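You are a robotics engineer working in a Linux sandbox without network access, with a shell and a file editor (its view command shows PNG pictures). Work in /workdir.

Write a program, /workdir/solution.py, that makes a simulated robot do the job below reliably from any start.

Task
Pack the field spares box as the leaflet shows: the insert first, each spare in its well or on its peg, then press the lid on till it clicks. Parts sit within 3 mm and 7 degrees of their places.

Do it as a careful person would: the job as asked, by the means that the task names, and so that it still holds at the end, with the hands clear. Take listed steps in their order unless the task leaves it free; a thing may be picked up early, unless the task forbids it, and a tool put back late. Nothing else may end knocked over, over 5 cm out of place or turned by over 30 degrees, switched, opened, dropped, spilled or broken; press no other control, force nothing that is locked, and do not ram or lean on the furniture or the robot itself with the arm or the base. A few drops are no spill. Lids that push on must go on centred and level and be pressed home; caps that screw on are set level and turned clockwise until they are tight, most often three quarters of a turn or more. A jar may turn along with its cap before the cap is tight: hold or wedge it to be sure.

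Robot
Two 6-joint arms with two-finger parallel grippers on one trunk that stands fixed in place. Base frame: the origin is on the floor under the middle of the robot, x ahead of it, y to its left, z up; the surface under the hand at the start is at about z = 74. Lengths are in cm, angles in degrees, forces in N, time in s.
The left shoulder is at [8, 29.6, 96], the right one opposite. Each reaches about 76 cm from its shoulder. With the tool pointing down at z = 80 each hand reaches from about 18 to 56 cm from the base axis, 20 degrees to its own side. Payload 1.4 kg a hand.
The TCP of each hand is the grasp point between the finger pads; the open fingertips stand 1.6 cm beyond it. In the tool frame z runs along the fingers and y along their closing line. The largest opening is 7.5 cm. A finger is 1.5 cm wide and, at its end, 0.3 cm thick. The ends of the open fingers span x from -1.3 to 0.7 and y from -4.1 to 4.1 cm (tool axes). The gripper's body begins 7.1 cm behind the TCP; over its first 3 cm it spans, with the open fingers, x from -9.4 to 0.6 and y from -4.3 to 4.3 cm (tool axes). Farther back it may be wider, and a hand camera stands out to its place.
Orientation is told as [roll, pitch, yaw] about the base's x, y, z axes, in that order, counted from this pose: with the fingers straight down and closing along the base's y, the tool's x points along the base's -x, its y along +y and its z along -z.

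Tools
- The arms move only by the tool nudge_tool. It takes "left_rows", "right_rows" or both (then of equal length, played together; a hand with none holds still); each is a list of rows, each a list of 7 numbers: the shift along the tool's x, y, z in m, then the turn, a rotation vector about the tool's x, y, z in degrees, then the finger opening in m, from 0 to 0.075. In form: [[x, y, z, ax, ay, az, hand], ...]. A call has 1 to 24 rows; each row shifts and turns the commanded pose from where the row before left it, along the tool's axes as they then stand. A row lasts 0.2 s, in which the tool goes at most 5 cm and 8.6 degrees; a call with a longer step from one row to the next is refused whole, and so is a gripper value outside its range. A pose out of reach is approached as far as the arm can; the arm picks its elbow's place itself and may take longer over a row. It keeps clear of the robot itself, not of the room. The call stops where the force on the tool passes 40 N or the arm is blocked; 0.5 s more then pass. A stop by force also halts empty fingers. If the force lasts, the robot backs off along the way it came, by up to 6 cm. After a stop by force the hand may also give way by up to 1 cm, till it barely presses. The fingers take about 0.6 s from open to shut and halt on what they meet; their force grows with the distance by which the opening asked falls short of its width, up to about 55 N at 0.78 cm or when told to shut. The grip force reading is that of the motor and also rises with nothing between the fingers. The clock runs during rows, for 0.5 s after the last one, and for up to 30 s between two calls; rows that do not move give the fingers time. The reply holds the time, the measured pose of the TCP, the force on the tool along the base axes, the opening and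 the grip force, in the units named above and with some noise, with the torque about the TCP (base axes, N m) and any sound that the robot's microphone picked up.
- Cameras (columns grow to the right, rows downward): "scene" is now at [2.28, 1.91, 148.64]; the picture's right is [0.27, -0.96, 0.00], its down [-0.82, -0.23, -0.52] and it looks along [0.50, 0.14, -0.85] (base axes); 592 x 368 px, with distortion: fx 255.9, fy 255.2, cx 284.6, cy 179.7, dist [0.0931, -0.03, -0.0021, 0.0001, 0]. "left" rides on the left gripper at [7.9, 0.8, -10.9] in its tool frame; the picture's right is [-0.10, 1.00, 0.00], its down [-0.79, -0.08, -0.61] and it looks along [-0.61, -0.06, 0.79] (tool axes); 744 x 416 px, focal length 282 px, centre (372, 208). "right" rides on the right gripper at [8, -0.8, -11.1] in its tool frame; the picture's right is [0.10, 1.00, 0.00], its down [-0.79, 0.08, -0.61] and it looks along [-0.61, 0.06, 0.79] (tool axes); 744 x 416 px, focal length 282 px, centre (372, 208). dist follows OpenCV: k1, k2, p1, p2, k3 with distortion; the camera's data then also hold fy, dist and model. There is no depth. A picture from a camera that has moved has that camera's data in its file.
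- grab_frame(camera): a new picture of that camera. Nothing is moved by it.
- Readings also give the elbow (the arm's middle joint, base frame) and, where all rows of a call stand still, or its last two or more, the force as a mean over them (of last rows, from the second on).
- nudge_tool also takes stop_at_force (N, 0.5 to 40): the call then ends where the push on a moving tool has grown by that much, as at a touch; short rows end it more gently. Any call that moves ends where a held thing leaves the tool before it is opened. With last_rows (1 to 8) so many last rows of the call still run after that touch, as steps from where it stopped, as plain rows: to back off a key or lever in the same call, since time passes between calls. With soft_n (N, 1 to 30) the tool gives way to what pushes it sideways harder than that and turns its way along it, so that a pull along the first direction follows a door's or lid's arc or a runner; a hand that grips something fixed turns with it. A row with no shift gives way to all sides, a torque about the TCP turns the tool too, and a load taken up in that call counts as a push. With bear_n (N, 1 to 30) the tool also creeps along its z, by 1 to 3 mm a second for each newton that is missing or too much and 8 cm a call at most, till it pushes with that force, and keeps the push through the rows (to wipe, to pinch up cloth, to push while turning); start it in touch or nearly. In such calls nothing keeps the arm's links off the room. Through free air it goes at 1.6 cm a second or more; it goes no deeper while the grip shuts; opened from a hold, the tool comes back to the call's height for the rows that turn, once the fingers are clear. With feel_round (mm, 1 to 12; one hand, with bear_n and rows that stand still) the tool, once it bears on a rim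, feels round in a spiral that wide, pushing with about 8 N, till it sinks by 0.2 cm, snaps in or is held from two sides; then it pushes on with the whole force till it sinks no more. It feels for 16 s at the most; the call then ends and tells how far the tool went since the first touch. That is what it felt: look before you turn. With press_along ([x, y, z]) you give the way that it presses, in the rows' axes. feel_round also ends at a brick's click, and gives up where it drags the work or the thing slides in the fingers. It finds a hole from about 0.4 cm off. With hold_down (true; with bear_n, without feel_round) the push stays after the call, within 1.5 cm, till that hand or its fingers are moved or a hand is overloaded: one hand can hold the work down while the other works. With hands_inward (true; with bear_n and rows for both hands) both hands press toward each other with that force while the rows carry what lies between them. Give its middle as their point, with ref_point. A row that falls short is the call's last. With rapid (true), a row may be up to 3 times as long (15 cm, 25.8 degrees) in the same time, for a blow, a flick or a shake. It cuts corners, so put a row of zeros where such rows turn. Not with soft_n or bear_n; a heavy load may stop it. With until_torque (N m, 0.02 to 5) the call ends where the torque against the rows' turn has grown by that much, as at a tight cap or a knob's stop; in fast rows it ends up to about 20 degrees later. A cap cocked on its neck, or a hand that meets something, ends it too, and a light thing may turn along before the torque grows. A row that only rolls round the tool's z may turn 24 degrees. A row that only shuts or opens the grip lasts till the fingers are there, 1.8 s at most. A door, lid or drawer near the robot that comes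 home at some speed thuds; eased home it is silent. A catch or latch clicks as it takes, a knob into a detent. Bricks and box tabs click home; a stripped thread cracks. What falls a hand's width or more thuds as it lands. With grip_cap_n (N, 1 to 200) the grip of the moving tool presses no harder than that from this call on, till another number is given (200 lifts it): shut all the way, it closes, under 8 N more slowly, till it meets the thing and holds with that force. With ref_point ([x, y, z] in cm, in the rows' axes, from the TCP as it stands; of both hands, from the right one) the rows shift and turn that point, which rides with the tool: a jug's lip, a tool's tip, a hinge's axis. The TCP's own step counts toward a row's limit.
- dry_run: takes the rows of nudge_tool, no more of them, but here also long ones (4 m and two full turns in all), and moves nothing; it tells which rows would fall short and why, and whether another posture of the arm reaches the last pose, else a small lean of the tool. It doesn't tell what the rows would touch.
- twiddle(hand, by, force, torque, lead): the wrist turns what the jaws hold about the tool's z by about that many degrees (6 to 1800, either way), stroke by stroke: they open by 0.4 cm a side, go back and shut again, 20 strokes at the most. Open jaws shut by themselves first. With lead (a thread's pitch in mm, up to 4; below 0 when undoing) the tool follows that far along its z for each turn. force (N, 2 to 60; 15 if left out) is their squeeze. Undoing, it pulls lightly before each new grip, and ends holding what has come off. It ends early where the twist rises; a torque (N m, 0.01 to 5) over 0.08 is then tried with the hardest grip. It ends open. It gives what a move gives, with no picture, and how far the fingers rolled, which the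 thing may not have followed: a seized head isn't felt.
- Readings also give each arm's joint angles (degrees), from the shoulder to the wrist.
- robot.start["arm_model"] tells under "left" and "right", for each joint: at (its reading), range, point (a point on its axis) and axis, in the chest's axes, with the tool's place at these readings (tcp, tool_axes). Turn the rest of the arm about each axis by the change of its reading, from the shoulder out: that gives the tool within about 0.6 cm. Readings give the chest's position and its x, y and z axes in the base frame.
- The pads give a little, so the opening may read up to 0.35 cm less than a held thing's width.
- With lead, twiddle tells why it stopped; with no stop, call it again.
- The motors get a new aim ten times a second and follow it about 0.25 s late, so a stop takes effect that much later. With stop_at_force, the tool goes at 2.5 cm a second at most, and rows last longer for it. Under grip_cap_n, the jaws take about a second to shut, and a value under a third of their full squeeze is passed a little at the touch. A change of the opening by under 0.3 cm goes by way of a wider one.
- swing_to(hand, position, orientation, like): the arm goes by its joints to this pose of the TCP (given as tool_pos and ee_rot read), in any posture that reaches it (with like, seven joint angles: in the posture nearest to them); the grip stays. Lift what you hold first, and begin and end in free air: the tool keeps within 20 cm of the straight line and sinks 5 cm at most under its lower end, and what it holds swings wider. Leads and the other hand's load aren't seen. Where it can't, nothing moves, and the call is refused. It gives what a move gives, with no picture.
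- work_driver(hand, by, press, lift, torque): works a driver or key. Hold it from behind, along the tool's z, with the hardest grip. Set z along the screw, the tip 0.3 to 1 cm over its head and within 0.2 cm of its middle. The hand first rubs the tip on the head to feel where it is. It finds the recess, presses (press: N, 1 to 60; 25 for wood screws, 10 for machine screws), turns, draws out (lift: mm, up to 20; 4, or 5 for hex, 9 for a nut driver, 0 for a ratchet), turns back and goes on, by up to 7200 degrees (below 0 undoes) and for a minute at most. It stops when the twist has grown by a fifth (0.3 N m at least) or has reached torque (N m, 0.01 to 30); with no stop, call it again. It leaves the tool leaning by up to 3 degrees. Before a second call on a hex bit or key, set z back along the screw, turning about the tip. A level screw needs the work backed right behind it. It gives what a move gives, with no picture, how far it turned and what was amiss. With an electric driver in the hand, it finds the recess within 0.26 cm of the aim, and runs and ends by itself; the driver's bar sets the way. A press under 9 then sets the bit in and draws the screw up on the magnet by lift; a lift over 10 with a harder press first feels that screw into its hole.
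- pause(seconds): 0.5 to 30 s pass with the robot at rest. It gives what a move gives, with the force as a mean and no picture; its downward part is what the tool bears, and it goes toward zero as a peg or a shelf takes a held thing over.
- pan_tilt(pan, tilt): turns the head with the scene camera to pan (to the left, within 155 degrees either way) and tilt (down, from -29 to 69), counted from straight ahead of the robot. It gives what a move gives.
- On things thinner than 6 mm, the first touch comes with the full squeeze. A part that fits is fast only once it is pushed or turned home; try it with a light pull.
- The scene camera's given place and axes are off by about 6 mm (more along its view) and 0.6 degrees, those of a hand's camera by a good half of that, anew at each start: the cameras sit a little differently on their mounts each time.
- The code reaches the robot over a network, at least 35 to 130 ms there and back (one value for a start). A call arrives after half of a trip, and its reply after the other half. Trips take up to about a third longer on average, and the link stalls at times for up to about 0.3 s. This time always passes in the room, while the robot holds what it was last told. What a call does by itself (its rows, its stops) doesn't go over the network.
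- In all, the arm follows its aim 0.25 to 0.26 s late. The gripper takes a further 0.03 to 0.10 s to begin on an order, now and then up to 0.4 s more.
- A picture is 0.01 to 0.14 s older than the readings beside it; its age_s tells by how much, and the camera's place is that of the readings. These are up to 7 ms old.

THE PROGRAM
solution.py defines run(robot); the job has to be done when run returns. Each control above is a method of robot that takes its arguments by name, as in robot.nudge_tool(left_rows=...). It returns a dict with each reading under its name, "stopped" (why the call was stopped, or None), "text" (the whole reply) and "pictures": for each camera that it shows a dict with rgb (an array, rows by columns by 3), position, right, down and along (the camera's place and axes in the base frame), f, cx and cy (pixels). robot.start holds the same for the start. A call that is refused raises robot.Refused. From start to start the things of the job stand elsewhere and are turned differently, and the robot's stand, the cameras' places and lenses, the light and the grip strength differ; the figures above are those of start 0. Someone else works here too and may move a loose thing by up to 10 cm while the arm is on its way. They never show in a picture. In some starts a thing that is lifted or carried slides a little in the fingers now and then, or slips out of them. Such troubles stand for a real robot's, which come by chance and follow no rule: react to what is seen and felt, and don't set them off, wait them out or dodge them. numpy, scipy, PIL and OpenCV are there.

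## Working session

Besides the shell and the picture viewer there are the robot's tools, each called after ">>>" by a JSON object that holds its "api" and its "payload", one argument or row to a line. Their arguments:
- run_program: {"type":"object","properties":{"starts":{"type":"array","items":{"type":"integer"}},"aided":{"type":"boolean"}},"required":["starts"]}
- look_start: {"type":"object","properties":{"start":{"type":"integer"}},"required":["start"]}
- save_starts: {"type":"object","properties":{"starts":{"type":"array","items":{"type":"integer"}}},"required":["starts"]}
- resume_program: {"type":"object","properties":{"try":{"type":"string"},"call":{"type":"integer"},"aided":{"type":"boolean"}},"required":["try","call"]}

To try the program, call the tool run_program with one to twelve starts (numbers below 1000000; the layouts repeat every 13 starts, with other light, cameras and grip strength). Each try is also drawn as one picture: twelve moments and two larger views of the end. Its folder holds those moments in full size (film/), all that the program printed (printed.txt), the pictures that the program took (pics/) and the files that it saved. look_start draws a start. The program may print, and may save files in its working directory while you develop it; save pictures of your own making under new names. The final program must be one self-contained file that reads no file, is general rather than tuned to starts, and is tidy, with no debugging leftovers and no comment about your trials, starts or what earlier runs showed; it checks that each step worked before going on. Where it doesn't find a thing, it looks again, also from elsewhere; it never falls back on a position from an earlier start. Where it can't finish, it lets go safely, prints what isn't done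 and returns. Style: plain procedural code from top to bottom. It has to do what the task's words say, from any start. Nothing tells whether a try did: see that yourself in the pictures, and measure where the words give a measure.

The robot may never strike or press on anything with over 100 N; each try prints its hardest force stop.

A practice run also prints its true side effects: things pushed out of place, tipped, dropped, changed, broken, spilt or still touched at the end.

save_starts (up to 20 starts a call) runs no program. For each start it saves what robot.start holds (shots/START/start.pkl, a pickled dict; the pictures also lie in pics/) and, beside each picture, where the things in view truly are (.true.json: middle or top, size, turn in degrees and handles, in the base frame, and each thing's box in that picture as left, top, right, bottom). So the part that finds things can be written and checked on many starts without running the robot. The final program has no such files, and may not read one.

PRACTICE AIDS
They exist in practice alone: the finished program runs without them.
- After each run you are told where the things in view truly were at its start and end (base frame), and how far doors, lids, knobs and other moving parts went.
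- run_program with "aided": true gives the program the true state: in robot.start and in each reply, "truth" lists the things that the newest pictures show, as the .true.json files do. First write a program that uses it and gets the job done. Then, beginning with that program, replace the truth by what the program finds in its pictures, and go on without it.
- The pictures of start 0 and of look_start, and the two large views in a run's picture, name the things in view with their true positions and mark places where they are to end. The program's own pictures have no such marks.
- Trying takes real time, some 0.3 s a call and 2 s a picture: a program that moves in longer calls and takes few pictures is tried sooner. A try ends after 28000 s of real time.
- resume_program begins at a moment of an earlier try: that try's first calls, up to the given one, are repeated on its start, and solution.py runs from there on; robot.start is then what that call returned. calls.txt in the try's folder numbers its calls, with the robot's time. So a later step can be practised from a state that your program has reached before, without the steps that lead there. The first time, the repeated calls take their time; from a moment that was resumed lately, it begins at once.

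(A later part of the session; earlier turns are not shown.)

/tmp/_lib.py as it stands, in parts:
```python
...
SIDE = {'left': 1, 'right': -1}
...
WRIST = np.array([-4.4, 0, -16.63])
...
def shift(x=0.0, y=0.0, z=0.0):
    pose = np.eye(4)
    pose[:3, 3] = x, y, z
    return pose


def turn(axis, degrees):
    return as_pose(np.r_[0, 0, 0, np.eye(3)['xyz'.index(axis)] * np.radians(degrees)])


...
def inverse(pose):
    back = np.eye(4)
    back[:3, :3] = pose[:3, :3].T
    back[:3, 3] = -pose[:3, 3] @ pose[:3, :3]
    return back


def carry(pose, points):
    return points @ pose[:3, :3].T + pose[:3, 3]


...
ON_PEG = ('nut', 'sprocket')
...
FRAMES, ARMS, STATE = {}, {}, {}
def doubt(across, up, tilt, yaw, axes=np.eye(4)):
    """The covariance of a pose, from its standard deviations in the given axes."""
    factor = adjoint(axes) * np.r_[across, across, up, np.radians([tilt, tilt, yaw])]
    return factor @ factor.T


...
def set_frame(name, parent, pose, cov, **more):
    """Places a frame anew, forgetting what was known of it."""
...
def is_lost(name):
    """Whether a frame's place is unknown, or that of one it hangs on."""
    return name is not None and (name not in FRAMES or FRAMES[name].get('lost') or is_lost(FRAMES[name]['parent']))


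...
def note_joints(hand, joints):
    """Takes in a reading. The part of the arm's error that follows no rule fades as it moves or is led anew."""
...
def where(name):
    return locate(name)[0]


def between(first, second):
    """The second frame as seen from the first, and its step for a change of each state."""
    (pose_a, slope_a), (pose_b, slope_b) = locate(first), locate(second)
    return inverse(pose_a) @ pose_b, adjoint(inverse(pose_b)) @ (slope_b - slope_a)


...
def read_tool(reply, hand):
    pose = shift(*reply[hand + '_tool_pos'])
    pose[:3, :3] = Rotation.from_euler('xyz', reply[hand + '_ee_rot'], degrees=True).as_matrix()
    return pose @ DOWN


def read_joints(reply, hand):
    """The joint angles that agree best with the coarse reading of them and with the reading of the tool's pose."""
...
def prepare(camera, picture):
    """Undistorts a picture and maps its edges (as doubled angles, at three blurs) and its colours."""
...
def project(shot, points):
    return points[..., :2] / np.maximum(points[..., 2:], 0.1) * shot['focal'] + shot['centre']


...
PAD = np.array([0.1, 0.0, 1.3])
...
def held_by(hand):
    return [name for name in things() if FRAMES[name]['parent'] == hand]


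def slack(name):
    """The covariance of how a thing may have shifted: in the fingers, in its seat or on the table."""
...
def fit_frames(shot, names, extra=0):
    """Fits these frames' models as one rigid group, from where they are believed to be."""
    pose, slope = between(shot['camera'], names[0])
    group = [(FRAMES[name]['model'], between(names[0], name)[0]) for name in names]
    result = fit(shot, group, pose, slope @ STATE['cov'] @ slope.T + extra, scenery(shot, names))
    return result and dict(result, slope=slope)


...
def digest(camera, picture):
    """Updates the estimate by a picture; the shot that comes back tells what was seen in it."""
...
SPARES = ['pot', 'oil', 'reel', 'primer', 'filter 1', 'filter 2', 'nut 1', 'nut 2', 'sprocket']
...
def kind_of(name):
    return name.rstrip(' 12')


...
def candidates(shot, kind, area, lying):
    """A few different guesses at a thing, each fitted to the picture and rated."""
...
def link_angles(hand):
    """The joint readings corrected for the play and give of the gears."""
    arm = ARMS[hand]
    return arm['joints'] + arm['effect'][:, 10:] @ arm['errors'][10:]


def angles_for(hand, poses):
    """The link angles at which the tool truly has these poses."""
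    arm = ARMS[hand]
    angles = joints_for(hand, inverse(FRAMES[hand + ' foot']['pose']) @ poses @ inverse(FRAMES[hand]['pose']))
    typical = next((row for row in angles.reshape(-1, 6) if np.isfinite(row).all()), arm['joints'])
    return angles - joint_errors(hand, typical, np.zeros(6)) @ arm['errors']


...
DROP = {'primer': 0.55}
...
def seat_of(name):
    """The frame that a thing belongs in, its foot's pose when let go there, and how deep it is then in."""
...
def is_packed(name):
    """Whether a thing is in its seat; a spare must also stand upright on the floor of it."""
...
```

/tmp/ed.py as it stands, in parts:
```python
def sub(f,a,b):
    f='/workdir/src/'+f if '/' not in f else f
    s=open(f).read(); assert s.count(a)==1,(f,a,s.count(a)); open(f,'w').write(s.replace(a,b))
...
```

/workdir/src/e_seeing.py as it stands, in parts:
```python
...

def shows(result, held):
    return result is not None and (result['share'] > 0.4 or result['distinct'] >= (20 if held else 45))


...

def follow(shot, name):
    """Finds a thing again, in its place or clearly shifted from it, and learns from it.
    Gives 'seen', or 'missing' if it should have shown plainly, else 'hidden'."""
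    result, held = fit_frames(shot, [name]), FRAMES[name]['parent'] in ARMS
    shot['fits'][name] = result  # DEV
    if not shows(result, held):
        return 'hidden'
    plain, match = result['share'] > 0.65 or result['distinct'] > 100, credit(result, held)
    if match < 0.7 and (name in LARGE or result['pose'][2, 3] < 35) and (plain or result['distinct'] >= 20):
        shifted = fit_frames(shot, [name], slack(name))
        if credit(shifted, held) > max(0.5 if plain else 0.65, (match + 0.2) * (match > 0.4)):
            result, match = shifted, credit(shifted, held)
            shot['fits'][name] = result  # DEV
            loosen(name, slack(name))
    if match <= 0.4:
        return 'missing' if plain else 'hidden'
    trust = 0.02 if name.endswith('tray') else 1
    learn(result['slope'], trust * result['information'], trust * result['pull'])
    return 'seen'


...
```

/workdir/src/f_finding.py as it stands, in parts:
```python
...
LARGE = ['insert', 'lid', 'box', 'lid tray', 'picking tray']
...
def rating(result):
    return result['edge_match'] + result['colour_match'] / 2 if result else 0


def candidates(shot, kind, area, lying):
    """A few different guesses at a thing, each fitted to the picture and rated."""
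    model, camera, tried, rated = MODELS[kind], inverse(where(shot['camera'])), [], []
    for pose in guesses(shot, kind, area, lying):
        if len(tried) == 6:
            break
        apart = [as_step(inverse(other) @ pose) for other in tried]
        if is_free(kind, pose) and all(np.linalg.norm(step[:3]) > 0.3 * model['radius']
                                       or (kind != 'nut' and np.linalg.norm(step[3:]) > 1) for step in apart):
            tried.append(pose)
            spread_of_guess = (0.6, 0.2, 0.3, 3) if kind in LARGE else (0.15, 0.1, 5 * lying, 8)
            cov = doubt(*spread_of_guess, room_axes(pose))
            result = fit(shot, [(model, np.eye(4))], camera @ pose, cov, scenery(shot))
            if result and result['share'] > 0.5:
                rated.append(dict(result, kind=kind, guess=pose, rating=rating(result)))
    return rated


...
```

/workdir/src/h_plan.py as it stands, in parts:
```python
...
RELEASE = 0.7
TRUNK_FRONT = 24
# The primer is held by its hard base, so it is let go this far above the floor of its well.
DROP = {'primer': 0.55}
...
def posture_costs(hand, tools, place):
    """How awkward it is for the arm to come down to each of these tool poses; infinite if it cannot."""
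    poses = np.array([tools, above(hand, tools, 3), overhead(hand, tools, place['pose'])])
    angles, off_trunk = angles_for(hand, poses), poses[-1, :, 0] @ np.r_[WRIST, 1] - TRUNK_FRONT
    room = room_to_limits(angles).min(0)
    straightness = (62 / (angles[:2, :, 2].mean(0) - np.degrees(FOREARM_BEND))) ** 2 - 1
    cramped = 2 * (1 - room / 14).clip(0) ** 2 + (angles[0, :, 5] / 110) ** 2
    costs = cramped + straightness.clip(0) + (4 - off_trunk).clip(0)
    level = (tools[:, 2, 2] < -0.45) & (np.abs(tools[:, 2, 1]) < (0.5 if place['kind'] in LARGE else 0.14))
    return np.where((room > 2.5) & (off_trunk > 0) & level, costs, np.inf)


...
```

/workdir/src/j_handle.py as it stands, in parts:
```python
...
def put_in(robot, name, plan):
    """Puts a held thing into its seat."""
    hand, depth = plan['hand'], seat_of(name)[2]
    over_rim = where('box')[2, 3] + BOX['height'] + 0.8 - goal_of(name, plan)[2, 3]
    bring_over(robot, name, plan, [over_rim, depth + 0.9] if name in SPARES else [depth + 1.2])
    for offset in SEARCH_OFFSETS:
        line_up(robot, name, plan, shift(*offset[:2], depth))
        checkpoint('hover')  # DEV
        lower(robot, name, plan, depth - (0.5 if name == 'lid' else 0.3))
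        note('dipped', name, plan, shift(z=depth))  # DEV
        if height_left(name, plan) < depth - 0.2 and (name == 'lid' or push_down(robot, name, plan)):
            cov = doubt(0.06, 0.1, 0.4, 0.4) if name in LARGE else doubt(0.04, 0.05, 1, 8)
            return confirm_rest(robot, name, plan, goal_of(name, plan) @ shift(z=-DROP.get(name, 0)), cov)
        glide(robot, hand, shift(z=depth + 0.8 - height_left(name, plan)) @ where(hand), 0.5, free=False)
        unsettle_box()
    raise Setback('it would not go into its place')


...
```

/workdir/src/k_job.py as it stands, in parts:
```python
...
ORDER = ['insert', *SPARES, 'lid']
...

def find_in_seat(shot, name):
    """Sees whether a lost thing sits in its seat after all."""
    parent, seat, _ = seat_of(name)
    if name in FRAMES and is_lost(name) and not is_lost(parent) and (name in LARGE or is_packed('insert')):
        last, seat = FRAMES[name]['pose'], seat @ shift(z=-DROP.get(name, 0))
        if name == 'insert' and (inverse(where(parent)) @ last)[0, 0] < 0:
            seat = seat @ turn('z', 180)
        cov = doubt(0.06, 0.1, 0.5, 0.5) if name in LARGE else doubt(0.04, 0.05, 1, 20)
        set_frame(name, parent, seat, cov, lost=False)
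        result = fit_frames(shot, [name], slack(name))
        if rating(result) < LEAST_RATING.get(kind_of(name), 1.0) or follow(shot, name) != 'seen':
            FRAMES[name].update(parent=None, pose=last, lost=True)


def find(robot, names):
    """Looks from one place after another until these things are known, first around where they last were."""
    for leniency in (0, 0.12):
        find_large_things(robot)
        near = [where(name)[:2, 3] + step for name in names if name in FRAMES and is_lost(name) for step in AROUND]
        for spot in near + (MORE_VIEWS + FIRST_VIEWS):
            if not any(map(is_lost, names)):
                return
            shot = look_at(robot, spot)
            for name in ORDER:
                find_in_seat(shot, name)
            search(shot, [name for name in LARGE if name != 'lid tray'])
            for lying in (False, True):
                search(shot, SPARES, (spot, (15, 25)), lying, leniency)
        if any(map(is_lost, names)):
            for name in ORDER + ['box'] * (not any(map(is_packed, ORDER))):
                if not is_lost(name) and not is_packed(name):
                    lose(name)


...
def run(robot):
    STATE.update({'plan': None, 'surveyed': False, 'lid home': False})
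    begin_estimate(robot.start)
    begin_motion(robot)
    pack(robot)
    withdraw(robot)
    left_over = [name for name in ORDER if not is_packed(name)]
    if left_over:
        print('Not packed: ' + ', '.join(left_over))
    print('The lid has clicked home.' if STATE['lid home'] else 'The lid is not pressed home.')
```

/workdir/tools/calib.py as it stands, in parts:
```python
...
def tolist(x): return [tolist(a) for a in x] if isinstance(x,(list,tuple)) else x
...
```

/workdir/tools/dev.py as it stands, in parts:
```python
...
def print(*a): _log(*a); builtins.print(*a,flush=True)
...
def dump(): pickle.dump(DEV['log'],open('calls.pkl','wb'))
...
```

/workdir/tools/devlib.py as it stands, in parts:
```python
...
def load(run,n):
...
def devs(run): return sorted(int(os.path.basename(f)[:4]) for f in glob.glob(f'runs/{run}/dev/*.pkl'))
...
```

View /workdir/view/a.png

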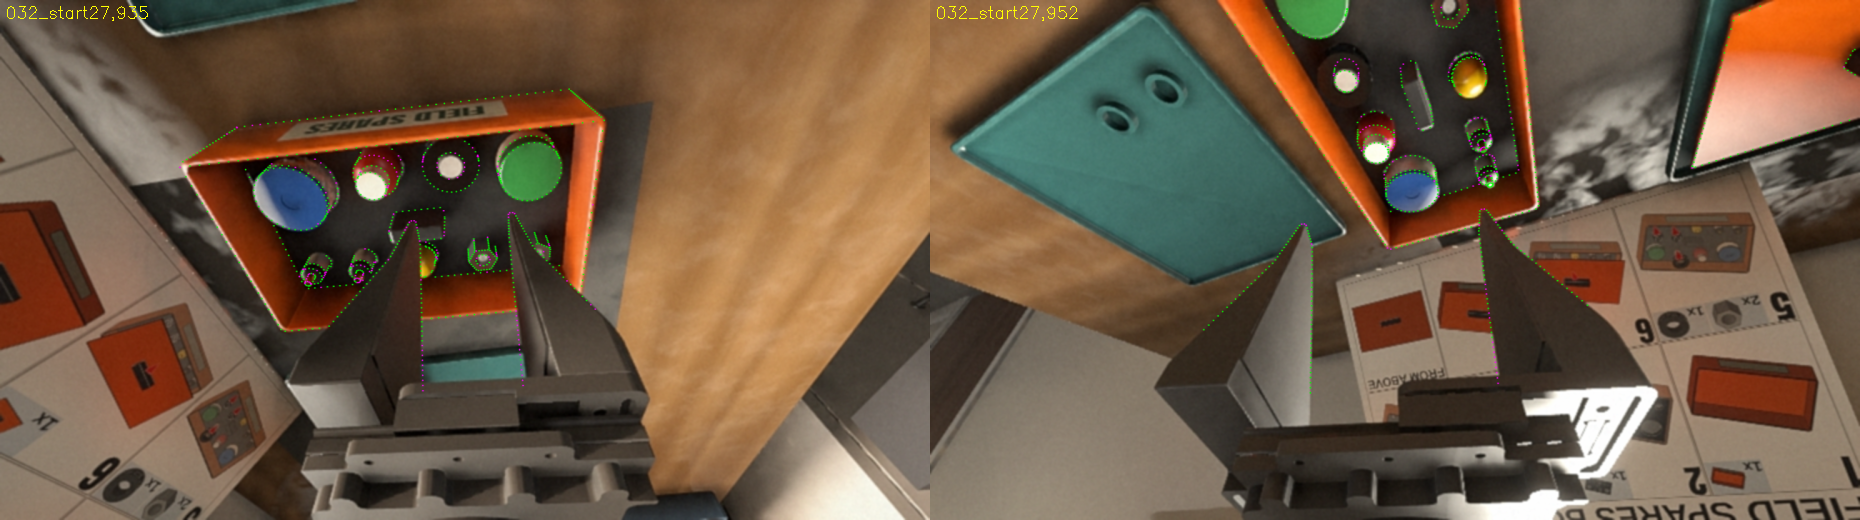

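```bash
cd /workdir; export OMP_NUM_THREADS=1 OPENBLAS_NUM_THREADS=1; cat tools/devlib.py | cut -c1-220; cat > /tmp/t17.py <<'E'
exec(open('/workdir/tools/devlib.py').read())
d=load('032_start27',952); shot=prepare(d['camera'],d['picture']); print('ghost pixel',project(shot,carry(inverse(where('left camera')),np.array([42.1,.38,75.65])))*930/744+[930,0])
rows=[]
for f in sorted(glob.glob('runs/0[23][0-9]_start*/calls.pkl')):
    for r in pickle.load(open(f,'rb')):
        R=r[3]
        if r[1]!='nudge_tool': continue
        h='left' if r[2].get('left_rows') else 'right'
        bad="robot's body" in R['text']; T=read_tool(R,h); c=carry(T,np.array([8,.8*SIDE[h],-11]))
        if bad and '021' not in f: print(f[5:16],r[0],'tcp',T[:3,3],'camera',c,'back',carry(T,np.array([-9.4,0,-8.1])))
        elif c[0]<21 and abs(c[1])<26 and '021' not in f: rows.append((*np.round([c[0],c[1],c[2]],1).tolist(),f[5:16],r[0]))
for z in range(78,108,3):
    s=[r for r in rows if z<=r[2]<z+3 and abs(r[1])<14]
    if s: print(z,len(s),sorted(s)[:2])
E
python3 /tmp/t17.py | cut -c1-200
```

```text
exec(open('/workdir/tools/lib.py').read())
def load(run,n):
    d=pickle.load(open(f'runs/{run}/dev/{n:04d}.pkl','rb'))
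    FRAMES.clear(); FRAMES.update(d['FRAMES']); ARMS.update(d['ARMS']); STATE.update(d['STATE'])
    c=np.zeros((STATES,STATES)); k=len(STATE['cov']); c[:k,:k]=STATE['cov']; STATE['cov']=c
    for n,f in FRAMES.items():
        if 'kind' in f: f['model']=MODELS[f['kind']]
        if n in ARMS: f['model']=gripper_model(ARMS[n].get('width',7.5))
    for a in ARMS.values(): a.setdefault('lag',a['command']-a['joints'])
    return d
def devs(run): return sorted(int(os.path.basename(f)[:4]) for f in glob.glob(f'runs/{run}/dev/*.pkl'))
def crop_at(shot,name,fits,half=60,s=4):
    c=project(shot,carry(between(shot['camera'],name)[0],FRAMES[name]['model']['middle']))
    im=draw(shot,fits,s); im=cv2.copyMakeBorder(im,half*s,half*s,half*s,half*s,0)
    x,y=np.clip(c,0,[743,415]).astype(int)*s
    return im[y:y+2*half*s,x:x+2*half*s].copy()
ghost pixel [1077.39    9.99]
024_start1/ 737 tcp [25.92 -1.04 76.48] camera [18.3   4.35 86.41] back [33.66 -4.33 85.61]
032_start31 731 tcp [26.68 -5.57 77.21] camera [18.29 -0.9  86.87] back [34.48 -7.93 86.57]
032_start32 954 tcp [26.05 -5.95 79.84] camera [17.92  2.9  86.26] back [30.32 -8.68 91.17]
032_start35 863 tcp [ 24.41 -13.74  77.12] camera [ 17.04 -16.69  88.19] back [32.67 -9.09 85.12]
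032_start35 884 tcp [ 24.18 -13.48  78.19] camera [ 14.84 -12.23  88.03] back [ 32.45 -13.41  87.44]
84 67 [(17.8, 2.8, 86.3, '032_start32', 957), (17.8, 2.8, 86.3, '032_start32', 958)]
87 27 [(14.7, -12.2, 88.4, '032_start35', 882), (14.8, -12.3, 88.1, '032_start35', 887)]
90 13 [(14.9, -12.1, 92.3, '032_start35', 889), (18.2, 2.6, 90.9, '032_start32', 959)]
93 19 [(14.0, -10.6, 95.7, '032_start35', 879), (15.0, -12.0, 95.5, '032_start35', 890)]
96 9 [(17.7, -13.9, 97.9, '032_start35', 900), (18.6, 5.2, 96.7, '024_start1/', 753)]
99 1 [(19.0, -13.6, 100.2, '032_start31', 719)]
```

```bash
cd /workdir; export OMP_NUM_THREADS=1 OPENBLAS_NUM_THREADS=1; cat > /tmp/t18.py <<'E'
exec(open('/workdir/tools/devlib.py').read())
d=load('032_start27',952); shot=digest(d['camera'],d['picture'])
for c in candidates(shot,'sprocket',((44,2),(5,5)),True): print(c['guess'][:3,3],round(c['rating'],2),round(c['edge_match'],2),c['distinct'],round(c['share'],2),len(c['spots']))
ok=[]
for f in sorted(glob.glob('runs/0[23][0-9]_start*/calls.pkl')):
    L=pickle.load(open(f,'rb')); badn=[r[0] for r in L if "robot's body" in r[3].get('text','')]
    for r in L:
        R=r[3]
        if r[1]!='nudge_tool': continue
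        h='left' if r[2].get('left_rows') else 'right'; q=np.delete(R[h+'_joint angles'],2); c=carry(read_tool(R,h),np.array([8,.8*SIDE[h],-11]))
        if r[0] in badn: print('BAD',f[5:16],q,'camera',c)
        elif q[0]>48 and not any(0<r[0]-b<6 for b in badn): ok.append((*q[:2],f[5:16],r[0],h,c.round(1)))
for a in sorted(ok,key=lambda a:a[0]):
    if not any(b[0]>=a[0] and b[1]>a[1] for b in ok): print(*a)
E
python3 /tmp/t18.py | cut -c1-160
```

```text
[43.64  0.06 76.05] 0.88 0.57 35 0.77 65
[42.33 -1.47 75.65] 0.91 0.56 37 0.94 65
[42.34 -0.81 75.65] 0.81 0.47 39 0.94 65
[43.67 -1.34 76.05] 0.9 0.57 36 0.96 65
[43.62 -0.79 76.05] 0.8 0.48 43 0.98 65
[42.19  0.03 75.65] 1.12 0.76 34 0.66 63
BAD 021_start4/ [ 61.9   3.9 145.8 -26.3 103.6  15.4] camera [17.22  6.62 86.66]
BAD 021_start4/ [ 61.7   4.  143.6 -21.4 102.9  16.9] camera [16.89  6.55 87.11]
BAD 021_start4/ [ 61.4   4.1 142.2 -18.5 101.9  16.8] camera [16.9   6.65 87.43]
BAD 021_start4/ [ 59.3   6.2 145.6 -30.1 102.3  15.1] camera [18.61  6.39 86.09]
BAD 021_start4/ [ 61.    7.  138.4 -13.  101.   17.2] camera [16.99  6.5  87.45]
BAD 024_start1/ [ 54.2  37.7 105.7  29.2  90.1  27.7] camera [18.3   4.35 86.41]
BAD 032_start31 [57.1 42.6 94.5 34.1 92.2 36.4] camera [18.29 -0.9  86.87]
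BAD 032_start32 [ 60.7  29.1 113.1  12.4  94.7  19.1] camera [17.92  2.9  86.26]
BAD 032_start35 [61.6 55.3 71.7 52.3 89.4 90.3] camera [ 17.04 -16.69  88.19]
BAD 032_start35 [64.7 54.3 69.8 51.2 96.  63.3] camera [ 14.84 -12.23  88.03]
58.9 65.3 032_start37 947 right [24.7 13.7 85.6]
58.9 65.3 032_start37 948 right [24.6 13.6 85.2]
58.9 65.3 032_start37 949 right [24.6 13.6 85.2]
58.9 65.3 032_start37 950 right [24.6 13.6 85.1]
59.0 64.8 032_start37 912 right [24.6 13.7 86.7]
59.1 64.7 032_start37 915 right [24.6 13.8 86.8]
59.1 64.7 032_start37 916 right [24.5 13.8 86.8]
62.0 63.9 027_start18 564 right [25.4 10.7 85.2]
62.0 63.9 027_start18 565 right [25.4 10.7 85.2]
62.1 63.7 027_start18 571 right [25.4 10.8 85.4]
62.2 63.3 027_start18 573 right [25.2 10.5 85.3]
62.2 63.3 027_start18 575 right [25.3 10.8 85.6]
64.6 56.0 021_start0/ 496 left [ 39.2 -10.5  89.5]
64.6 56.0 021_start0/ 497 left [ 39.2 -10.5  89.5]
64.6 56.0 021_start0/ 498 left [ 39.2 -10.5  89.5]
64.7 55.9 021_start0/ 499 left [ 39.1 -10.6  89.7]
64.8 55.9 021_start0/ 500 left [ 39.1 -10.6  89.7]
64.9 42.8 026_start20 678 left [31.6 -5.7 93.8]
```

```bash
cd /workdir; export OMP_NUM_THREADS=1 OPENBLAS_NUM_THREADS=1; cat > /tmp/t19.py <<'E'
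exec(open('/workdir/tools/devlib.py').read())
out=[]
for run in sys.argv[2:]:
    for n in devs(run):
        d=load(run,n)
        if d['camera']=='scene' or 'insert' not in FRAMES or not is_packed('insert') or is_packed('lid') or held_by(d['camera']): continue
        seen=between(d['camera']+' camera','insert')[0][:3,3]
        if np.linalg.norm(seen)>42: continue
        shot=digest(d['camera'],d['picture'])
        if shot['status'].get('box')!='seen': continue
        for name in SPARES:
            if is_lost(name): continue
            there=is_packed(name); keep=dict(FRAMES[name]); cov=STATE['cov'].copy()
            set_frame(name,'insert',seat_of(name)[1]@shift(z=-DROP.get(name,0)),doubt(0.04,0.05,1,20))
            a=fit_frames(shot,[name],slack(name)); b=fit_frames(shot,[name])
            if a and b: out.append((kind_of(name),there,a['edge_match'],a['colour_match'],a['distinct'],a['share'],b['edge_match'],b['colour_match'],a['pose'][2,3],run,n))
            FRAMES[name].update(keep); STATE['cov']=cov
pickle.dump(out,open(sys.argv[1],'wb'))
E
(python3 /tmp/t19.py /tmp/seat_a.pkl 032_start2{6,7,9} 032_start3{0,1,2} & python3 /tmp/t19.py /tmp/seat_b.pkl 032_start3{3,4,5,6,7,8}; wait); cat > /tmp/t20.py <<'E'
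import pickle,numpy as np
np.set_printoptions(precision=2,suppress=True,linewidth=200)
R=pickle.load(open('/tmp/seat_a.pkl','rb'))+pickle.load(open('/tmp/seat_b.pkl','rb'))
for k in ('pot','oil','reel','primer','filter','nut','sprocket'):
    for there in (True,False):
        A=np.array([r[2:9] for r in R if r[0]==k and r[1]==there and r[5]>0.6])
        q=(2,10,50) if there else (50,90,98,100)
        print(k,'full ' if there else 'empty',len(A),'edge',np.percentile(A[:,0],q),'tight',np.percentile(A[:,4],q),'col',np.percentile(A[:,1],q),'pass now %.2f'%np.mean(A[:,0]+A[:,1]/2>(1.15 if k=='nut' else 1)))
E
python3 /tmp/t20.py
```

```text
pot full  94 edge [0.83 0.85 0.9 ] tight [0.79 0.83 0.89] col [0.54 0.62 0.8 ] pass now 1.00
pot empty 7 edge [0.36 0.48 0.49 0.49] tight [0.23 0.27 0.28 0.29] col [0.13 0.17 0.18 0.18] pass now 0.00
oil full  110 edge [0.62 0.69 0.78] tight [0.58 0.7  0.77] col [0.79 0.83 0.92] pass now 0.99
oil empty 28 edge [0.31 0.43 0.47 0.49] tight [0.18 0.22 0.35 0.46] col [0.2  0.33 0.41 0.47] pass now 0.00
reel full  41 edge [0.83 0.85 0.88] tight [0.79 0.85 0.88] col [0.67 0.74 0.94] pass now 1.00
reel empty 3 edge [0.25 0.79 0.9  0.93] tight [0.2  0.57 0.65 0.66] col [0.13 0.17 0.18 0.18] pass now 0.33
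primer full  44 edge [0.57 0.75 0.89] tight [0.64 0.72 0.87] col [0.25 0.29 0.47] pass now 0.82
primer empty 17 edge [0.47 0.67 0.71 0.71] tight [0.36 0.62 0.66 0.68] col [0.   0.18 0.24 0.25] pass now 0.00
filter full  126 edge [0.44 0.58 0.75] tight [0.52 0.61 0.75] col [0.4  0.52 0.77] pass now 0.79
filter empty 86 edge [0.35 0.5  0.61 0.66] tight [0.18 0.28 0.37 0.42] col [0.57 0.81 0.95 0.99] pass now 0.05
nut full  97 edge [0.52 0.65 0.77] tight [0.53 0.64 0.76] col [0.   0.37 1.  ] pass now 0.70
nut empty 104 edge [0.26 0.36 0.43 0.48] tight [0.21 0.28 0.34 0.44] col [0.82 1.   1.   1.  ] pass now 0.00
sprocket full  27 edge [0.57 0.75 0.86] tight [0.55 0.75 0.87] col [0.28 0.7  0.94] pass now 0.93
sprocket empty 41 edge [0.22 0.3  0.36 0.37] tight [0.18 0.26 0.34 0.34] col [0.62 0.84 0.95 0.97] pass now 0.00
```

```bash
cd /workdir; export OMP_NUM_THREADS=1 OPENBLAS_NUM_THREADS=1; python3 - <<'E'
exec(open('/tmp/ed.py').read())
between('e_seeing.py','def shows(','def follow(','''def shows(result, name):
    """Whether enough of a thing is in the picture to judge by."""
    least = 20 if FRAMES[name]['parent'] in ARMS else 45
    return result is not None and (result['share'] > 0.4 or result['distinct'] >= least)


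def colours_agree(result, name):
    """Steel in the fingers or on its peg mirrors the box, so its colour does not count there."""
    mirrors = FRAMES[name]['kind'] in ON_PEG and FRAMES[name]['parent'] is not None
    return mirrors or result['colour_match'] > 0.3 or len(result['spots']) < 6


def credit(result, name):
    """How well a fit's edges match; nothing if it is too far from what was expected or has the wrong colours."""
    if not shows(result, name) or result['surprise'] > (12 if FRAMES[name]['parent'] in ARMS else 25):
        return 0
    return result['edge_match'] * (colours_agree(result, name) or result['edge_match'] > 0.7)


''')
sub('e_seeing.py',"result, held = fit_frames(shot, [name]), FRAMES[name]['parent'] in ARMS","result = fit_frames(shot, [name])")
s=open('src/e_seeing.py').read().replace('(result, held)','(result, name)').replace('(shifted, held)','(shifted, name)'); open('src/e_seeing.py','w').write(s)
between('k_job.py','def find_in_seat(','def find(','''def sits_there(shot, name):
    """Whether a picture plainly shows a thing where its frame is, or nearly there."""
    exact, nearly = fit_frames(shot, [name]), fit_frames(shot, [name], slack(name))
    if name in LARGE:
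        return rating(nearly) > 1
    return any(result and result['share'] > 0.5 and result['edge_match'] > least and colours_agree(result, name)
               for result, least in ((exact, 0.55), (nearly, 0.7)))


def find_in_seat(shot, name):
    """Sees whether a lost thing that was on its way to its seat sits there after all."""
    parent, seat, _ = seat_of(name)
    if is_lost(name) and not is_lost(parent) and (name in LARGE or is_packed('insert')):
        last, seat = FRAMES[name]['pose'], seat @ shift(z=-DROP.get(name, 0))
        if name == 'insert' and (inverse(where(parent)) @ last)[0, 0] < 0:
            seat = seat @ turn('z', 180)
        cov = doubt(0.06, 0.1, 0.5, 0.5) if name in LARGE else doubt(0.04, 0.05, 1, 20)
        set_frame(name, parent, seat, cov, lost=False)
        if not sits_there(shot, name) or follow(shot, name) != 'seen':
            FRAMES[name].update(parent=None, pose=last, lost=True)


''')
sub('k_job.py',"""            for name in ORDER:
                find_in_seat""","""            for name in STATE['offered']:
                find_in_seat""")
sub('k_job.py',"STATE.update({'plan': None, 'surveyed': False, 'lid home': False})","STATE.update({'plan': None, 'offered': [], 'surveyed': False, 'lid home': False})")
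sub('j_handle.py',"""    hand, depth = plan['hand'], seat_of(name)[2]
""","""    hand, depth = plan['hand'], seat_of(name)[2]
    if name not in STATE['offered']:
        STATE['offered'].append(name)
""")
sub('f_finding.py',"if result and result['share'] > 0.5:","if result and result['share'] > (0.75 if lying else 0.5):")
sub('h_plan.py',"""    angles, off_trunk = angles_for(hand, poses), poses[-1, :, 0] @ np.r_[WRIST, 1] - TRUNK_FRONT
""","""    angles = angles_for(hand, poses)
    off_trunk = np.minimum(poses[-1, :, 0] @ np.r_[WRIST, 1] - WRIST_BERTH, tools[:, 0] @ np.r_[LENS, 1] - LENS_BERTH)
""")
sub('h_plan.py',"TRUNK_FRONT = 24\n","""LENS = np.array([8, 0, -11])
# The wrist and the hand's camera stay this far ahead of the trunk's axis.
WRIST_BERTH, LENS_BERTH = 24, 19.5
""")
E
p(){ awk -v a=$2 -v b=$3 '{ if (match($0,/^\[[0-9]+/)) n=substr($0,2,RLENGTH-1)+0; if (n>=a && n<=b) print }' runs/032_start$1/printed.txt | grep -v "creep\|CHECKP" | cut -c1-${4:-210}; }; echo 30; p 30 304 360 130 | grep -v "look scene"; python3 /tmp/t11.py 032_start30 left 318 328 | cut -c1-190 | sed -n '1~2p'; echo 32;  p 32 739 785 130| grep -v "look scene"; python3 /tmp/t11.py 032_start32 left 748 762 | cut -c1-190| sed -n '1~2p'; echo 33; p 33 433 450 130 | grep -v "look scene"; echo 37; p 37 874 890 130 | grep -v "look scene"
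```

```text
30
[304 359s] look left lef:70/0 box:99/4 lid:109/4 ins:99/1 ree:99/2 pot:96/1 oil:89/1 nut:99/0 nut:99/0
[304 359s] rests [-0.39 -0.16 -0.05  0.53 -0.69  0.54] true [33.5, 29.0] z74.7 yaw15.0 tilt0 | est [32.41 29.16 74.64] yaw-40.4 ti
[304 359s] ===== primer left 55 0 cost 15.7 open 4.3 [69.9   2.24 74.03] -> None [38. -5. 74.]
[307 366s] look left lef:70/0 fil:89/2 pri:88/0
[313 372s] look left lef:80/0 fil:79/6 pri:77/4
[315 374s] look left lef:80/0 fil:89/7 pri:97/8
Setback with the primer: the hand could not get to it
[339 401s] ===== primer left 57 0 cost 20.1 open 4.2 [70.23  2.16 73.99] -> None [38. -5. 74.]
[342 411s] look left lef:70/0 fil:79/5 pri:78/11
[347 416s] look left lef:80/0 fil:89/0 pri:87/2
[358 425s] look left lef:80/0 fil:89/2 pri:97/2
318 [70.42  2.14 71.44] tilt 56.1 cam z 71.72 q [23.6 88.2 32.5  2.5 93.5 10.6] lag [-0.5 -7.1  3.3  4.3 -1.1 -2.7] [3.5, -2.2, -1.2]
320 [70.77  2.02 72.12] tilt 56.9 cam z 72.19 q [23.5 88.  31.9  2.4 93.5 10.6] lag [-0.5 -7.4  3.1  4.4 -1.2 -2.8] [0.7, -1.6, -0.6]
322 [70.8   2.04 72.16] tilt 57.0 cam z 72.23 q [23.5 88.1 31.7  2.5 93.5 10.6] lag [-0.5 -8.1  3.9  4.3 -1.1 -2.7] [5.1, -3.1, -0.8]
324 [70.35  1.78 71.91] tilt 56.3 cam z 72.15 q [23.8 87.5 32.9  2.5 93.5 10.6] lag [ 0.1 -7.8  1.5  4.3 -1.1 -2.7] [3.2, -1.7, -1.8]
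326 [70.46  2.09 71.86] tilt 56.2 cam z 72.11 q [23.6 87.5 33.   2.5 93.6 10.6] lag [-0.2 -5.1  2.1  4.8 -0.8 -2.4] [2.3, -1.7, -0.9]
328 [70.47  2.17 71.85] tilt 56.3 cam z 72.09 q [23.5 87.4 33.3  2.3 93.6 10.6] lag [-0.3 -5.1  1.7  5.  -0.9 -2.4] [-4.4, 2.2, 0.8]
32
[739 834s] look left lef:60/0 box:99/5 ins:99/2 pot:106/0 oil:89/1 spr:109/4 nut:79/0 nut:99/1
[739 834s] rests [ 0.34  0.12 -0.22  0.06  0.55 17.49] true [50.2, 25.4] z75.9 yaw93.0 tilt0 | est [50.45 25.73 75.92] yaw154.5 ti
[739 834s] ===== sprocket left 0 0 cost 4.9 open 5.5 [39.49  1.2  74.01] -> insert [55.91 19.09 75.96]
[742 840s] look left lef:80/0 spr:109/3
[744 843s] look left lef:80/0 spr:99/2
[749 848s] look left lef:80/0 spr:99/1
Setback with the sprocket: the hand could not get to it
[772 877s] ===== sprocket left 8 0 cost 5.6 open 5.5 [39.48  1.2  74.01] -> insert [55.9  19.11 75.96]
[776 888s] look left lef:80/0 spr:109/2
[778 891s] look left lef:80/0 spr:109/1
[780 893s] look left lef:80/0 spr:109/1
748 [38.48  2.18 72.22] tilt 4.3 cam z 84.81 q [ 46.5  57.4  76.8  48.1  88.4 -50.3] lag [-0.1 -3.2  1.2 -0.9  0.1  2.8] [1.4, -1.3, 0.9]
751 [38.24  2.44 72.13] tilt 4.8 cam z 84.74 q [ 46.5  57.3  77.4  48.2  88.4 -50.2] lag [-0.1 -4.3  0.9 -1.   0.2  2.8] [1.0, -1.5, 0.0]
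753 [38.52  2.21 72.3 ] tilt 4.2 cam z 84.89 q [ 46.5  57.3  76.9  48.2  88.4 -50.2] lag [-0.  -4.3 -0.7 -1.   0.2  2.8] [-0.8, 0.1, -0.2]
755 [38.29  2.32 72.22] tilt 4.6 cam z 84.82 q [ 46.6  57.2  77.3  48.2  88.4 -50.2] lag [ 0.1 -4.2 -0.9 -1.   0.2  2.8] [-1.4, 1.5, -0.2]
757 [38.66  1.89 72.46] tilt 3.7 cam z 85.02 q [ 46.6  57.2  76.4  48.2  88.4 -50.3] lag [ 0.2 -4.2 -0.4 -1.   0.2  2.8] [0.0, 1.2, -1.0]
759 [38.2   2.73 72.03] tilt 5.1 cam z 84.67 q [ 46.3  57.3  77.7  48.2  88.4 -50.3] lag [-0.6 -4.3  0.3 -1.   0.1  2.8] [0.4, -0.2, 0.5]
761 [38.12  2.7  72.03] tilt 5.2 cam z 84.67 q [ 46.4  57.3  77.8  48.2  88.4 -50.3] lag [-0.3 -3.8 -0.1 -0.5 -0.2  2.4] [-0.1, 0.7, -0.5]
33
[433 521s] look left lef:80/0 box:79/11 ins:89/19 ree:99/1 oil:89/1 fil:78/8 fil:77/8 pri?!:13/1 spr:78/1 nut:99/0
[433 521s] rests [-0.11  0.3  -0.08 -0.39 -0.23 -1.63] true [60.5, 18.8] z74.7 yaw90.0 tilt0 | est [60.54 19.52 74.69] yaw-19.1 ti
[433 521s] ===== primer right 53 0 cost 11.2 open 4.3 [66.37 -1.68 73.96] -> None [38. -0. 74.]
[438 535s] look right rig:80/0 box:99/4 fil:79/12 pri:78/14
Setback with the primer: it stands otherwise than it seemed to
[448 549s] ===== primer right 51 0 cost 11.3 open 4.3 [67.97 -2.36 74.  ] -> None [38.  0. 74.]
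37
[874 1074s] look left lef:70/0 box:109/2 lid:109/3 pot:89/6 nut:99/8 nut:90/3
[874 1074s] rests [ 0.68  0.2   0.06  0.02  0.36 -0.68] true [42.2, 22.4] z75.9 yaw-34.0 tilt0 | est [41.95 22.69 75.9 ] yaw145.4 
[874 1074s] ===== primer left 24 0 cost 10.0 open 4.2 [43.85 14.85 74.79] -> insert [43.79 14.66 75.25]
[877 1081s] look left lef:80/0 box:99/5 lid:109/6 ins:89/18 fil:89/3 fil:89/2 pri:97/0 spr:99/1 nut:79/2 nut:79/7
Setback with the primer: it stands otherwise than it seemed to
[888 1096s] ===== sprocket right 24 0 cost 7.2 open 5.5 [51.35 -7.25 74.41] -> insert [36.38 16.2  75.91]
```

```bash
cd /workdir; export OMP_NUM_THREADS=1 OPENBLAS_NUM_THREADS=1; cat > /tmp/t11.py <<'E'
exec(open('/workdir/tools/devlib.py').read())
run,h,a,b=sys.argv[1],sys.argv[2],int(sys.argv[3]),int(sys.argv[4])
log=pickle.load(open(f'runs/{run}/calls.pkl','rb')); L={e[0]:e for e in log}
d=load(run,min(n for n in devs(run) if n>=a)); digest(d['camera'],d['picture']); plan=STATE['plan']
name=sys.argv[5]; goal=where(name)@plan['pick']; print('goal',carry(goal,PAD),angles_for(h,goal).round(1),'lead',ARMS[h]['lead'].round(1).tolist())
for k in range(a,b+1):
    if L[k][1]=='grab_frame': continue
    ARMS[h]['command']=L[k][4][h]; note_joints(h,read_joints(L[k][3],h)); T=where(h); q=link_angles(h)
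    print(k,(carry(T,PAD)-carry(goal,PAD)).round(2),'q',q.round(1),'lag',(L[k][4][h]-q).round(1),L[k][3][h+'_wrist_force'])
E
python3 /tmp/t11.py 032_start30 left 315 326 primer | cut -c1-170;  python3 /tmp/t11.py 032_start32 left 749 760 sprocket | cut -c1-170; grep -n "pri\|primer" runs/032_start37/printed.txt | awk -F'[][]' '{n=$2+0} n>640 && n<880' | grep -o '^[0-9]*:\[[0-9]* \|pri[?!]*:[0-9/]*' | tr '\n' ' ' | cut -c1-700
```

```text
goal [70.27  2.13 75.49] [23.5 82.  35.1  6.9 92.6  8.6] lead [[-0.8, -1.7, -1.4, -1.8, -1.5, -1.4], [0.5, 2.3, 0.8, 2.1, 1.4, 1.1]]
316 [-0.44  0.2  -0.63] q [23.6 80.8 38.8  4.8 92.9  8.4] lag [-0.6  2.3 -2.2 -0.1 -0.5 -0.5] [-6.0, 2.9, 1.4]
317 [ 0.04  0.01 -0.44] q [23.6 82.5 35.2  6.2 92.8  8.3] lag [-0.5  1.9 -0.9  1.9 -0.5 -0.5] [-7.1, 3.1, 2.0]
318 [-0.18  0.08 -0.77] q [23.6 82.8 34.9  7.1 92.8  8.3] lag [-0.5 -1.7  1.  -0.3 -0.4 -0.5] [3.5, -2.2, -1.2]
319 [-0.18  0.11 -0.75] q [23.6 82.7 35.   7.  92.9  8.4] lag [-0.5 -1.6 -0.1 -0.2 -0.5 -0.5] [0.5, -1.2, 0.0]
320 [ 0.12 -0.02 -0.14] q [23.5 82.6 34.3  7.  92.8  8.3] lag [-0.5 -2.   0.7 -0.2 -0.4 -0.5] [0.7, -1.6, -0.6]
321 [ 0.14 -0.01 -0.12] q [23.5 82.7 34.2  7.1 92.7  8.3] lag [-0.5 -2.4  1.2 -0.3 -0.4 -0.5] [3.1, -2.0, -1.9]
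322 [ 0.16  0.02 -0.14] q [23.5 82.7 34.1  7.1 92.7  8.3] lag [-0.4 -2.8  1.5 -0.3 -0.4 -0.5] [5.1, -3.1, -0.8]
323 [-0.17  0.18 -0.68] q [23.5 82.6 35.   7.2 92.8  8.3] lag [ 0.4 -2.9  0.9 -0.4 -0.4 -0.5] [5.6, -1.5, -2.0]
324 [-0.17  0.13 -0.45] q [23.5 82.2 35.4  7.2 92.7  8.3] lag [ 0.4 -2.5 -0.9 -0.4 -0.4 -0.5] [3.2, -1.7, -1.8]
325 [-0.19  0.09 -0.43] q [23.5 82.1 35.4  7.1 92.8  8.3] lag [ 0.2 -2.7 -1.1 -0.3 -0.4 -0.5] [3.0, -1.7, -1.8]
326 [-0.07  0.2  -0.26] q [23.4 82.  35.4  7.1 92.8  8.3] lag [-0.   0.4 -0.3  0.2 -0.  -0.1] [2.3, -1.7, -0.9]
goal [39.48  1.2  74.66] [ 46.3  53.7  77.2  47.3  88.2 -48. ] lead [[-0.7, -2.3, -1.5, -1.2, -1.2, -1.3], [0.6, 1.9, 0.9, 1.9, 1.1, 1.1]]
750 [ 0.07 -0.08  0.02] q [ 46.3  53.8  76.9  47.4  88.3 -47.8] lag [ 0.1 -1.7  1.4 -0.2  0.3  0.4] [2.5, -2.2, -0.8]
751 [-0.13  0.19 -0.16] q [ 46.2  53.8  77.5  47.3  88.3 -47.8] lag [ 0.2 -0.7  0.8 -0.1  0.3  0.3] [1.0, -1.5, 0.0]
752 [-0.04  0.09 -0.06] q [ 46.2  53.7  77.3  47.3  88.2 -47.8] lag [ 0.4 -0.7 -1.1 -0.1  0.4  0.4] [-2.1, 1.4, -0.7]
753 [ 0.15 -0.01  0.04] q [ 46.1  53.7  77.   47.3  88.3 -47.8] lag [ 0.3 -0.7 -0.8 -0.1  0.3  0.4] [-0.8, 0.1, -0.2]
754 [-0.04  0.1  -0.07] q [ 46.2  53.7  77.3  47.3  88.3 -47.8] lag [ 0.4 -0.7  0.4 -0.1  0.3  0.4] [2.7, -1.7, 0.9]
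755 [-0.05  0.13 -0.06] q [ 46.2  53.7  77.4  47.3  88.3 -47.8] lag [ 0.5 -0.7 -1.1 -0.1  0.3  0.4] [-1.4, 1.5, -0.2]
756 [-0.04  0.11 -0.06] q [ 46.2  53.7  77.3  47.3  88.3 -47.8] lag [ 0.6 -0.7 -1.1 -0.1  0.3  0.4] [-0.6, 1.6, -1.1]
757 [ 0.31 -0.29  0.21] q [ 46.2  53.7  76.5  47.3  88.2 -47.8] lag [ 0.7 -0.7 -0.5 -0.1  0.3  0.4] [0.0, 1.2, -1.0]
758 [ 0.26 -0.34  0.2 ] q [ 46.3  53.7  76.5  47.3  88.2 -47.8] lag [ 0.2 -0.7  1.2 -0.1  0.3  0.4] [1.8, -1.7, -1.4]
759 [-0.33  0.3  -0.27] q [ 46.3  53.7  77.9  47.3  88.3 -47.8] lag [-0.6 -0.7  0.2 -0.1  0.3  0.4] [0.4, -0.2, 0.5]
760 [-0.32  0.39 -0.25] q [ 46.2  53.7  77.9  47.4  88.3 -47.8] lag [ 0.  -0.2 -0.2  0.2 -0.1 -0.1] [-0.6, 0.8, -0.4]
316:[679  pri:77/1 317:[681  pri:78/2 318:[683  pri:68/2 320:[692  pri:78/0 324:[705  pri:67/1 336:[718  pri:78/1 348:[741  pri:79/6 349:[746  pri:79/2 350:[750  pri:98/2 352:[762  pri:88/1 356:[775  pri:89/1 368:[790  pri:79/2 394:[864  pri:58/4 405:[874  406:[877  pri:97/0 
```

```bash
cd /workdir && wc -l src/*.py && diff -r src /tmp/src_032 | head -150
```

```text
  118 src/a_geometry.py
  241 src/b_models.py
  151 src/c_filter.py
  219 src/d_vision.py
  121 src/e_seeing.py
  133 src/f_finding.py
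  278 src/g_motion.py
  270 src/h_plan.py
  285 src/j_handle.py
  193 src/k_job.py
 2009 total
diff -r src/e_seeing.py /tmp/src_032/e_seeing.py
36,39c36,37
< def shows(result, name):
<     """Whether enough of a thing is in the picture to judge by."""
<     least = 20 if FRAMES[name]['parent'] in ARMS else 45
<     return result is not None and (result['share'] > 0.4 or result['distinct'] >= least)
---
> def shows(result, held):
>     return result is not None and (result['share'] > 0.4 or result['distinct'] >= (20 if held else 45))
42,48c40
< def colours_agree(result, name):
<     """Steel in the fingers or on its peg mirrors the box, so its colour does not count there."""
<     mirrors = FRAMES[name]['kind'] in ON_PEG and FRAMES[name]['parent'] is not None
<     return mirrors or result['colour_match'] > 0.3 or len(result['spots']) < 6
< 
< 
< def credit(result, name):
---
> def credit(result, held):
50c42
<     if not shows(result, name) or result['surprise'] > (12 if FRAMES[name]['parent'] in ARMS else 25):
---
>     if not shows(result, held) or result['surprise'] > (12 if held else 25):
52c44,45
<     return result['edge_match'] * (colours_agree(result, name) or result['edge_match'] > 0.7)
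---
>     colours_agree = result['colour_match'] > 0.3 or len(result['spots']) < 6
>     return result['edge_match'] * (colours_agree or result['edge_match'] > 0.7)
58c51
<     result = fit_frames(shot, [name])
---
>     result, held = fit_frames(shot, [name]), FRAMES[name]['parent'] in ARMS
60c53
<     if not shows(result, name):
---
>     if not shows(result, held):
62c55
<     plain, match = result['share'] > 0.65 or result['distinct'] > 100, credit(result, name)
---
>     plain, match = result['share'] > 0.65 or result['distinct'] > 100, credit(result, held)
65,66c58,59
<         if credit(shifted, name) > max(0.5 if plain else 0.65, (match + 0.2) * (match > 0.4)):
<             result, match = shifted, credit(shifted, name)
---
>         if credit(shifted, held) > max(0.5 if plain else 0.65, (match + 0.2) * (match > 0.4)):
>             result, match = shifted, credit(shifted, held)
diff -r src/f_finding.py /tmp/src_032/f_finding.py
109c109
<             if result and result['share'] > (0.75 if lying else 0.5):
---
>             if result and result['share'] > 0.5:
diff -r src/h_plan.py /tmp/src_032/h_plan.py
16,18c16
< LENS = np.array([8, 0, -11])
< # The wrist and the hand's camera stay this far ahead of the trunk's axis.
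< WRIST_BERTH, LENS_BERTH = 24, 19.5
---
> TRUNK_FRONT = 24
99,100c97
<     angles = angles_for(hand, poses)
<     off_trunk = np.minimum(poses[-1, :, 0] @ np.r_[WRIST, 1] - WRIST_BERTH, tools[:, 0] @ np.r_[LENS, 1] - LENS_BERTH)
---
>     angles, off_trunk = angles_for(hand, poses), poses[-1, :, 0] @ np.r_[WRIST, 1] - TRUNK_FRONT
diff -r src/j_handle.py /tmp/src_032/j_handle.py
231,232d230
<     if name not in STATE['offered']:
<         STATE['offered'].append(name)
diff -r src/k_job.py /tmp/src_032/k_job.py
53,61d52
< def sits_there(shot, name):
<     """Whether a picture plainly shows a thing where its frame is, or nearly there."""
<     exact, nearly = fit_frames(shot, [name]), fit_frames(shot, [name], slack(name))
<     if name in LARGE:
<         return rating(nearly) > 1
<     return any(result and result['share'] > 0.5 and result['edge_match'] > least and colours_agree(result, name)
<                for result, least in ((exact, 0.55), (nearly, 0.7)))
< 
< 
63c54
<     """Sees whether a lost thing that was on its way to its seat sits there after all."""
---
>     """Sees whether a lost thing sits in its seat after all."""
65c56
<     if is_lost(name) and not is_lost(parent) and (name in LARGE or is_packed('insert')):
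---
>     if name in FRAMES and is_lost(name) and not is_lost(parent) and (name in LARGE or is_packed('insert')):
71c62,63
<         if not sits_there(shot, name) or follow(shot, name) != 'seen':
---
>         result = fit_frames(shot, [name], slack(name))
>         if rating(result) < LEAST_RATING.get(kind_of(name), 1.0) or follow(shot, name) != 'seen':
84c76
<             for name in STATE['offered']:
---
>             for name in ORDER:
185c177
<     STATE.update({'plan': None, 'offered': [], 'surveyed': False, 'lid home': False})
---
>     STATE.update({'plan': None, 'surveyed': False, 'lid home': False})
```

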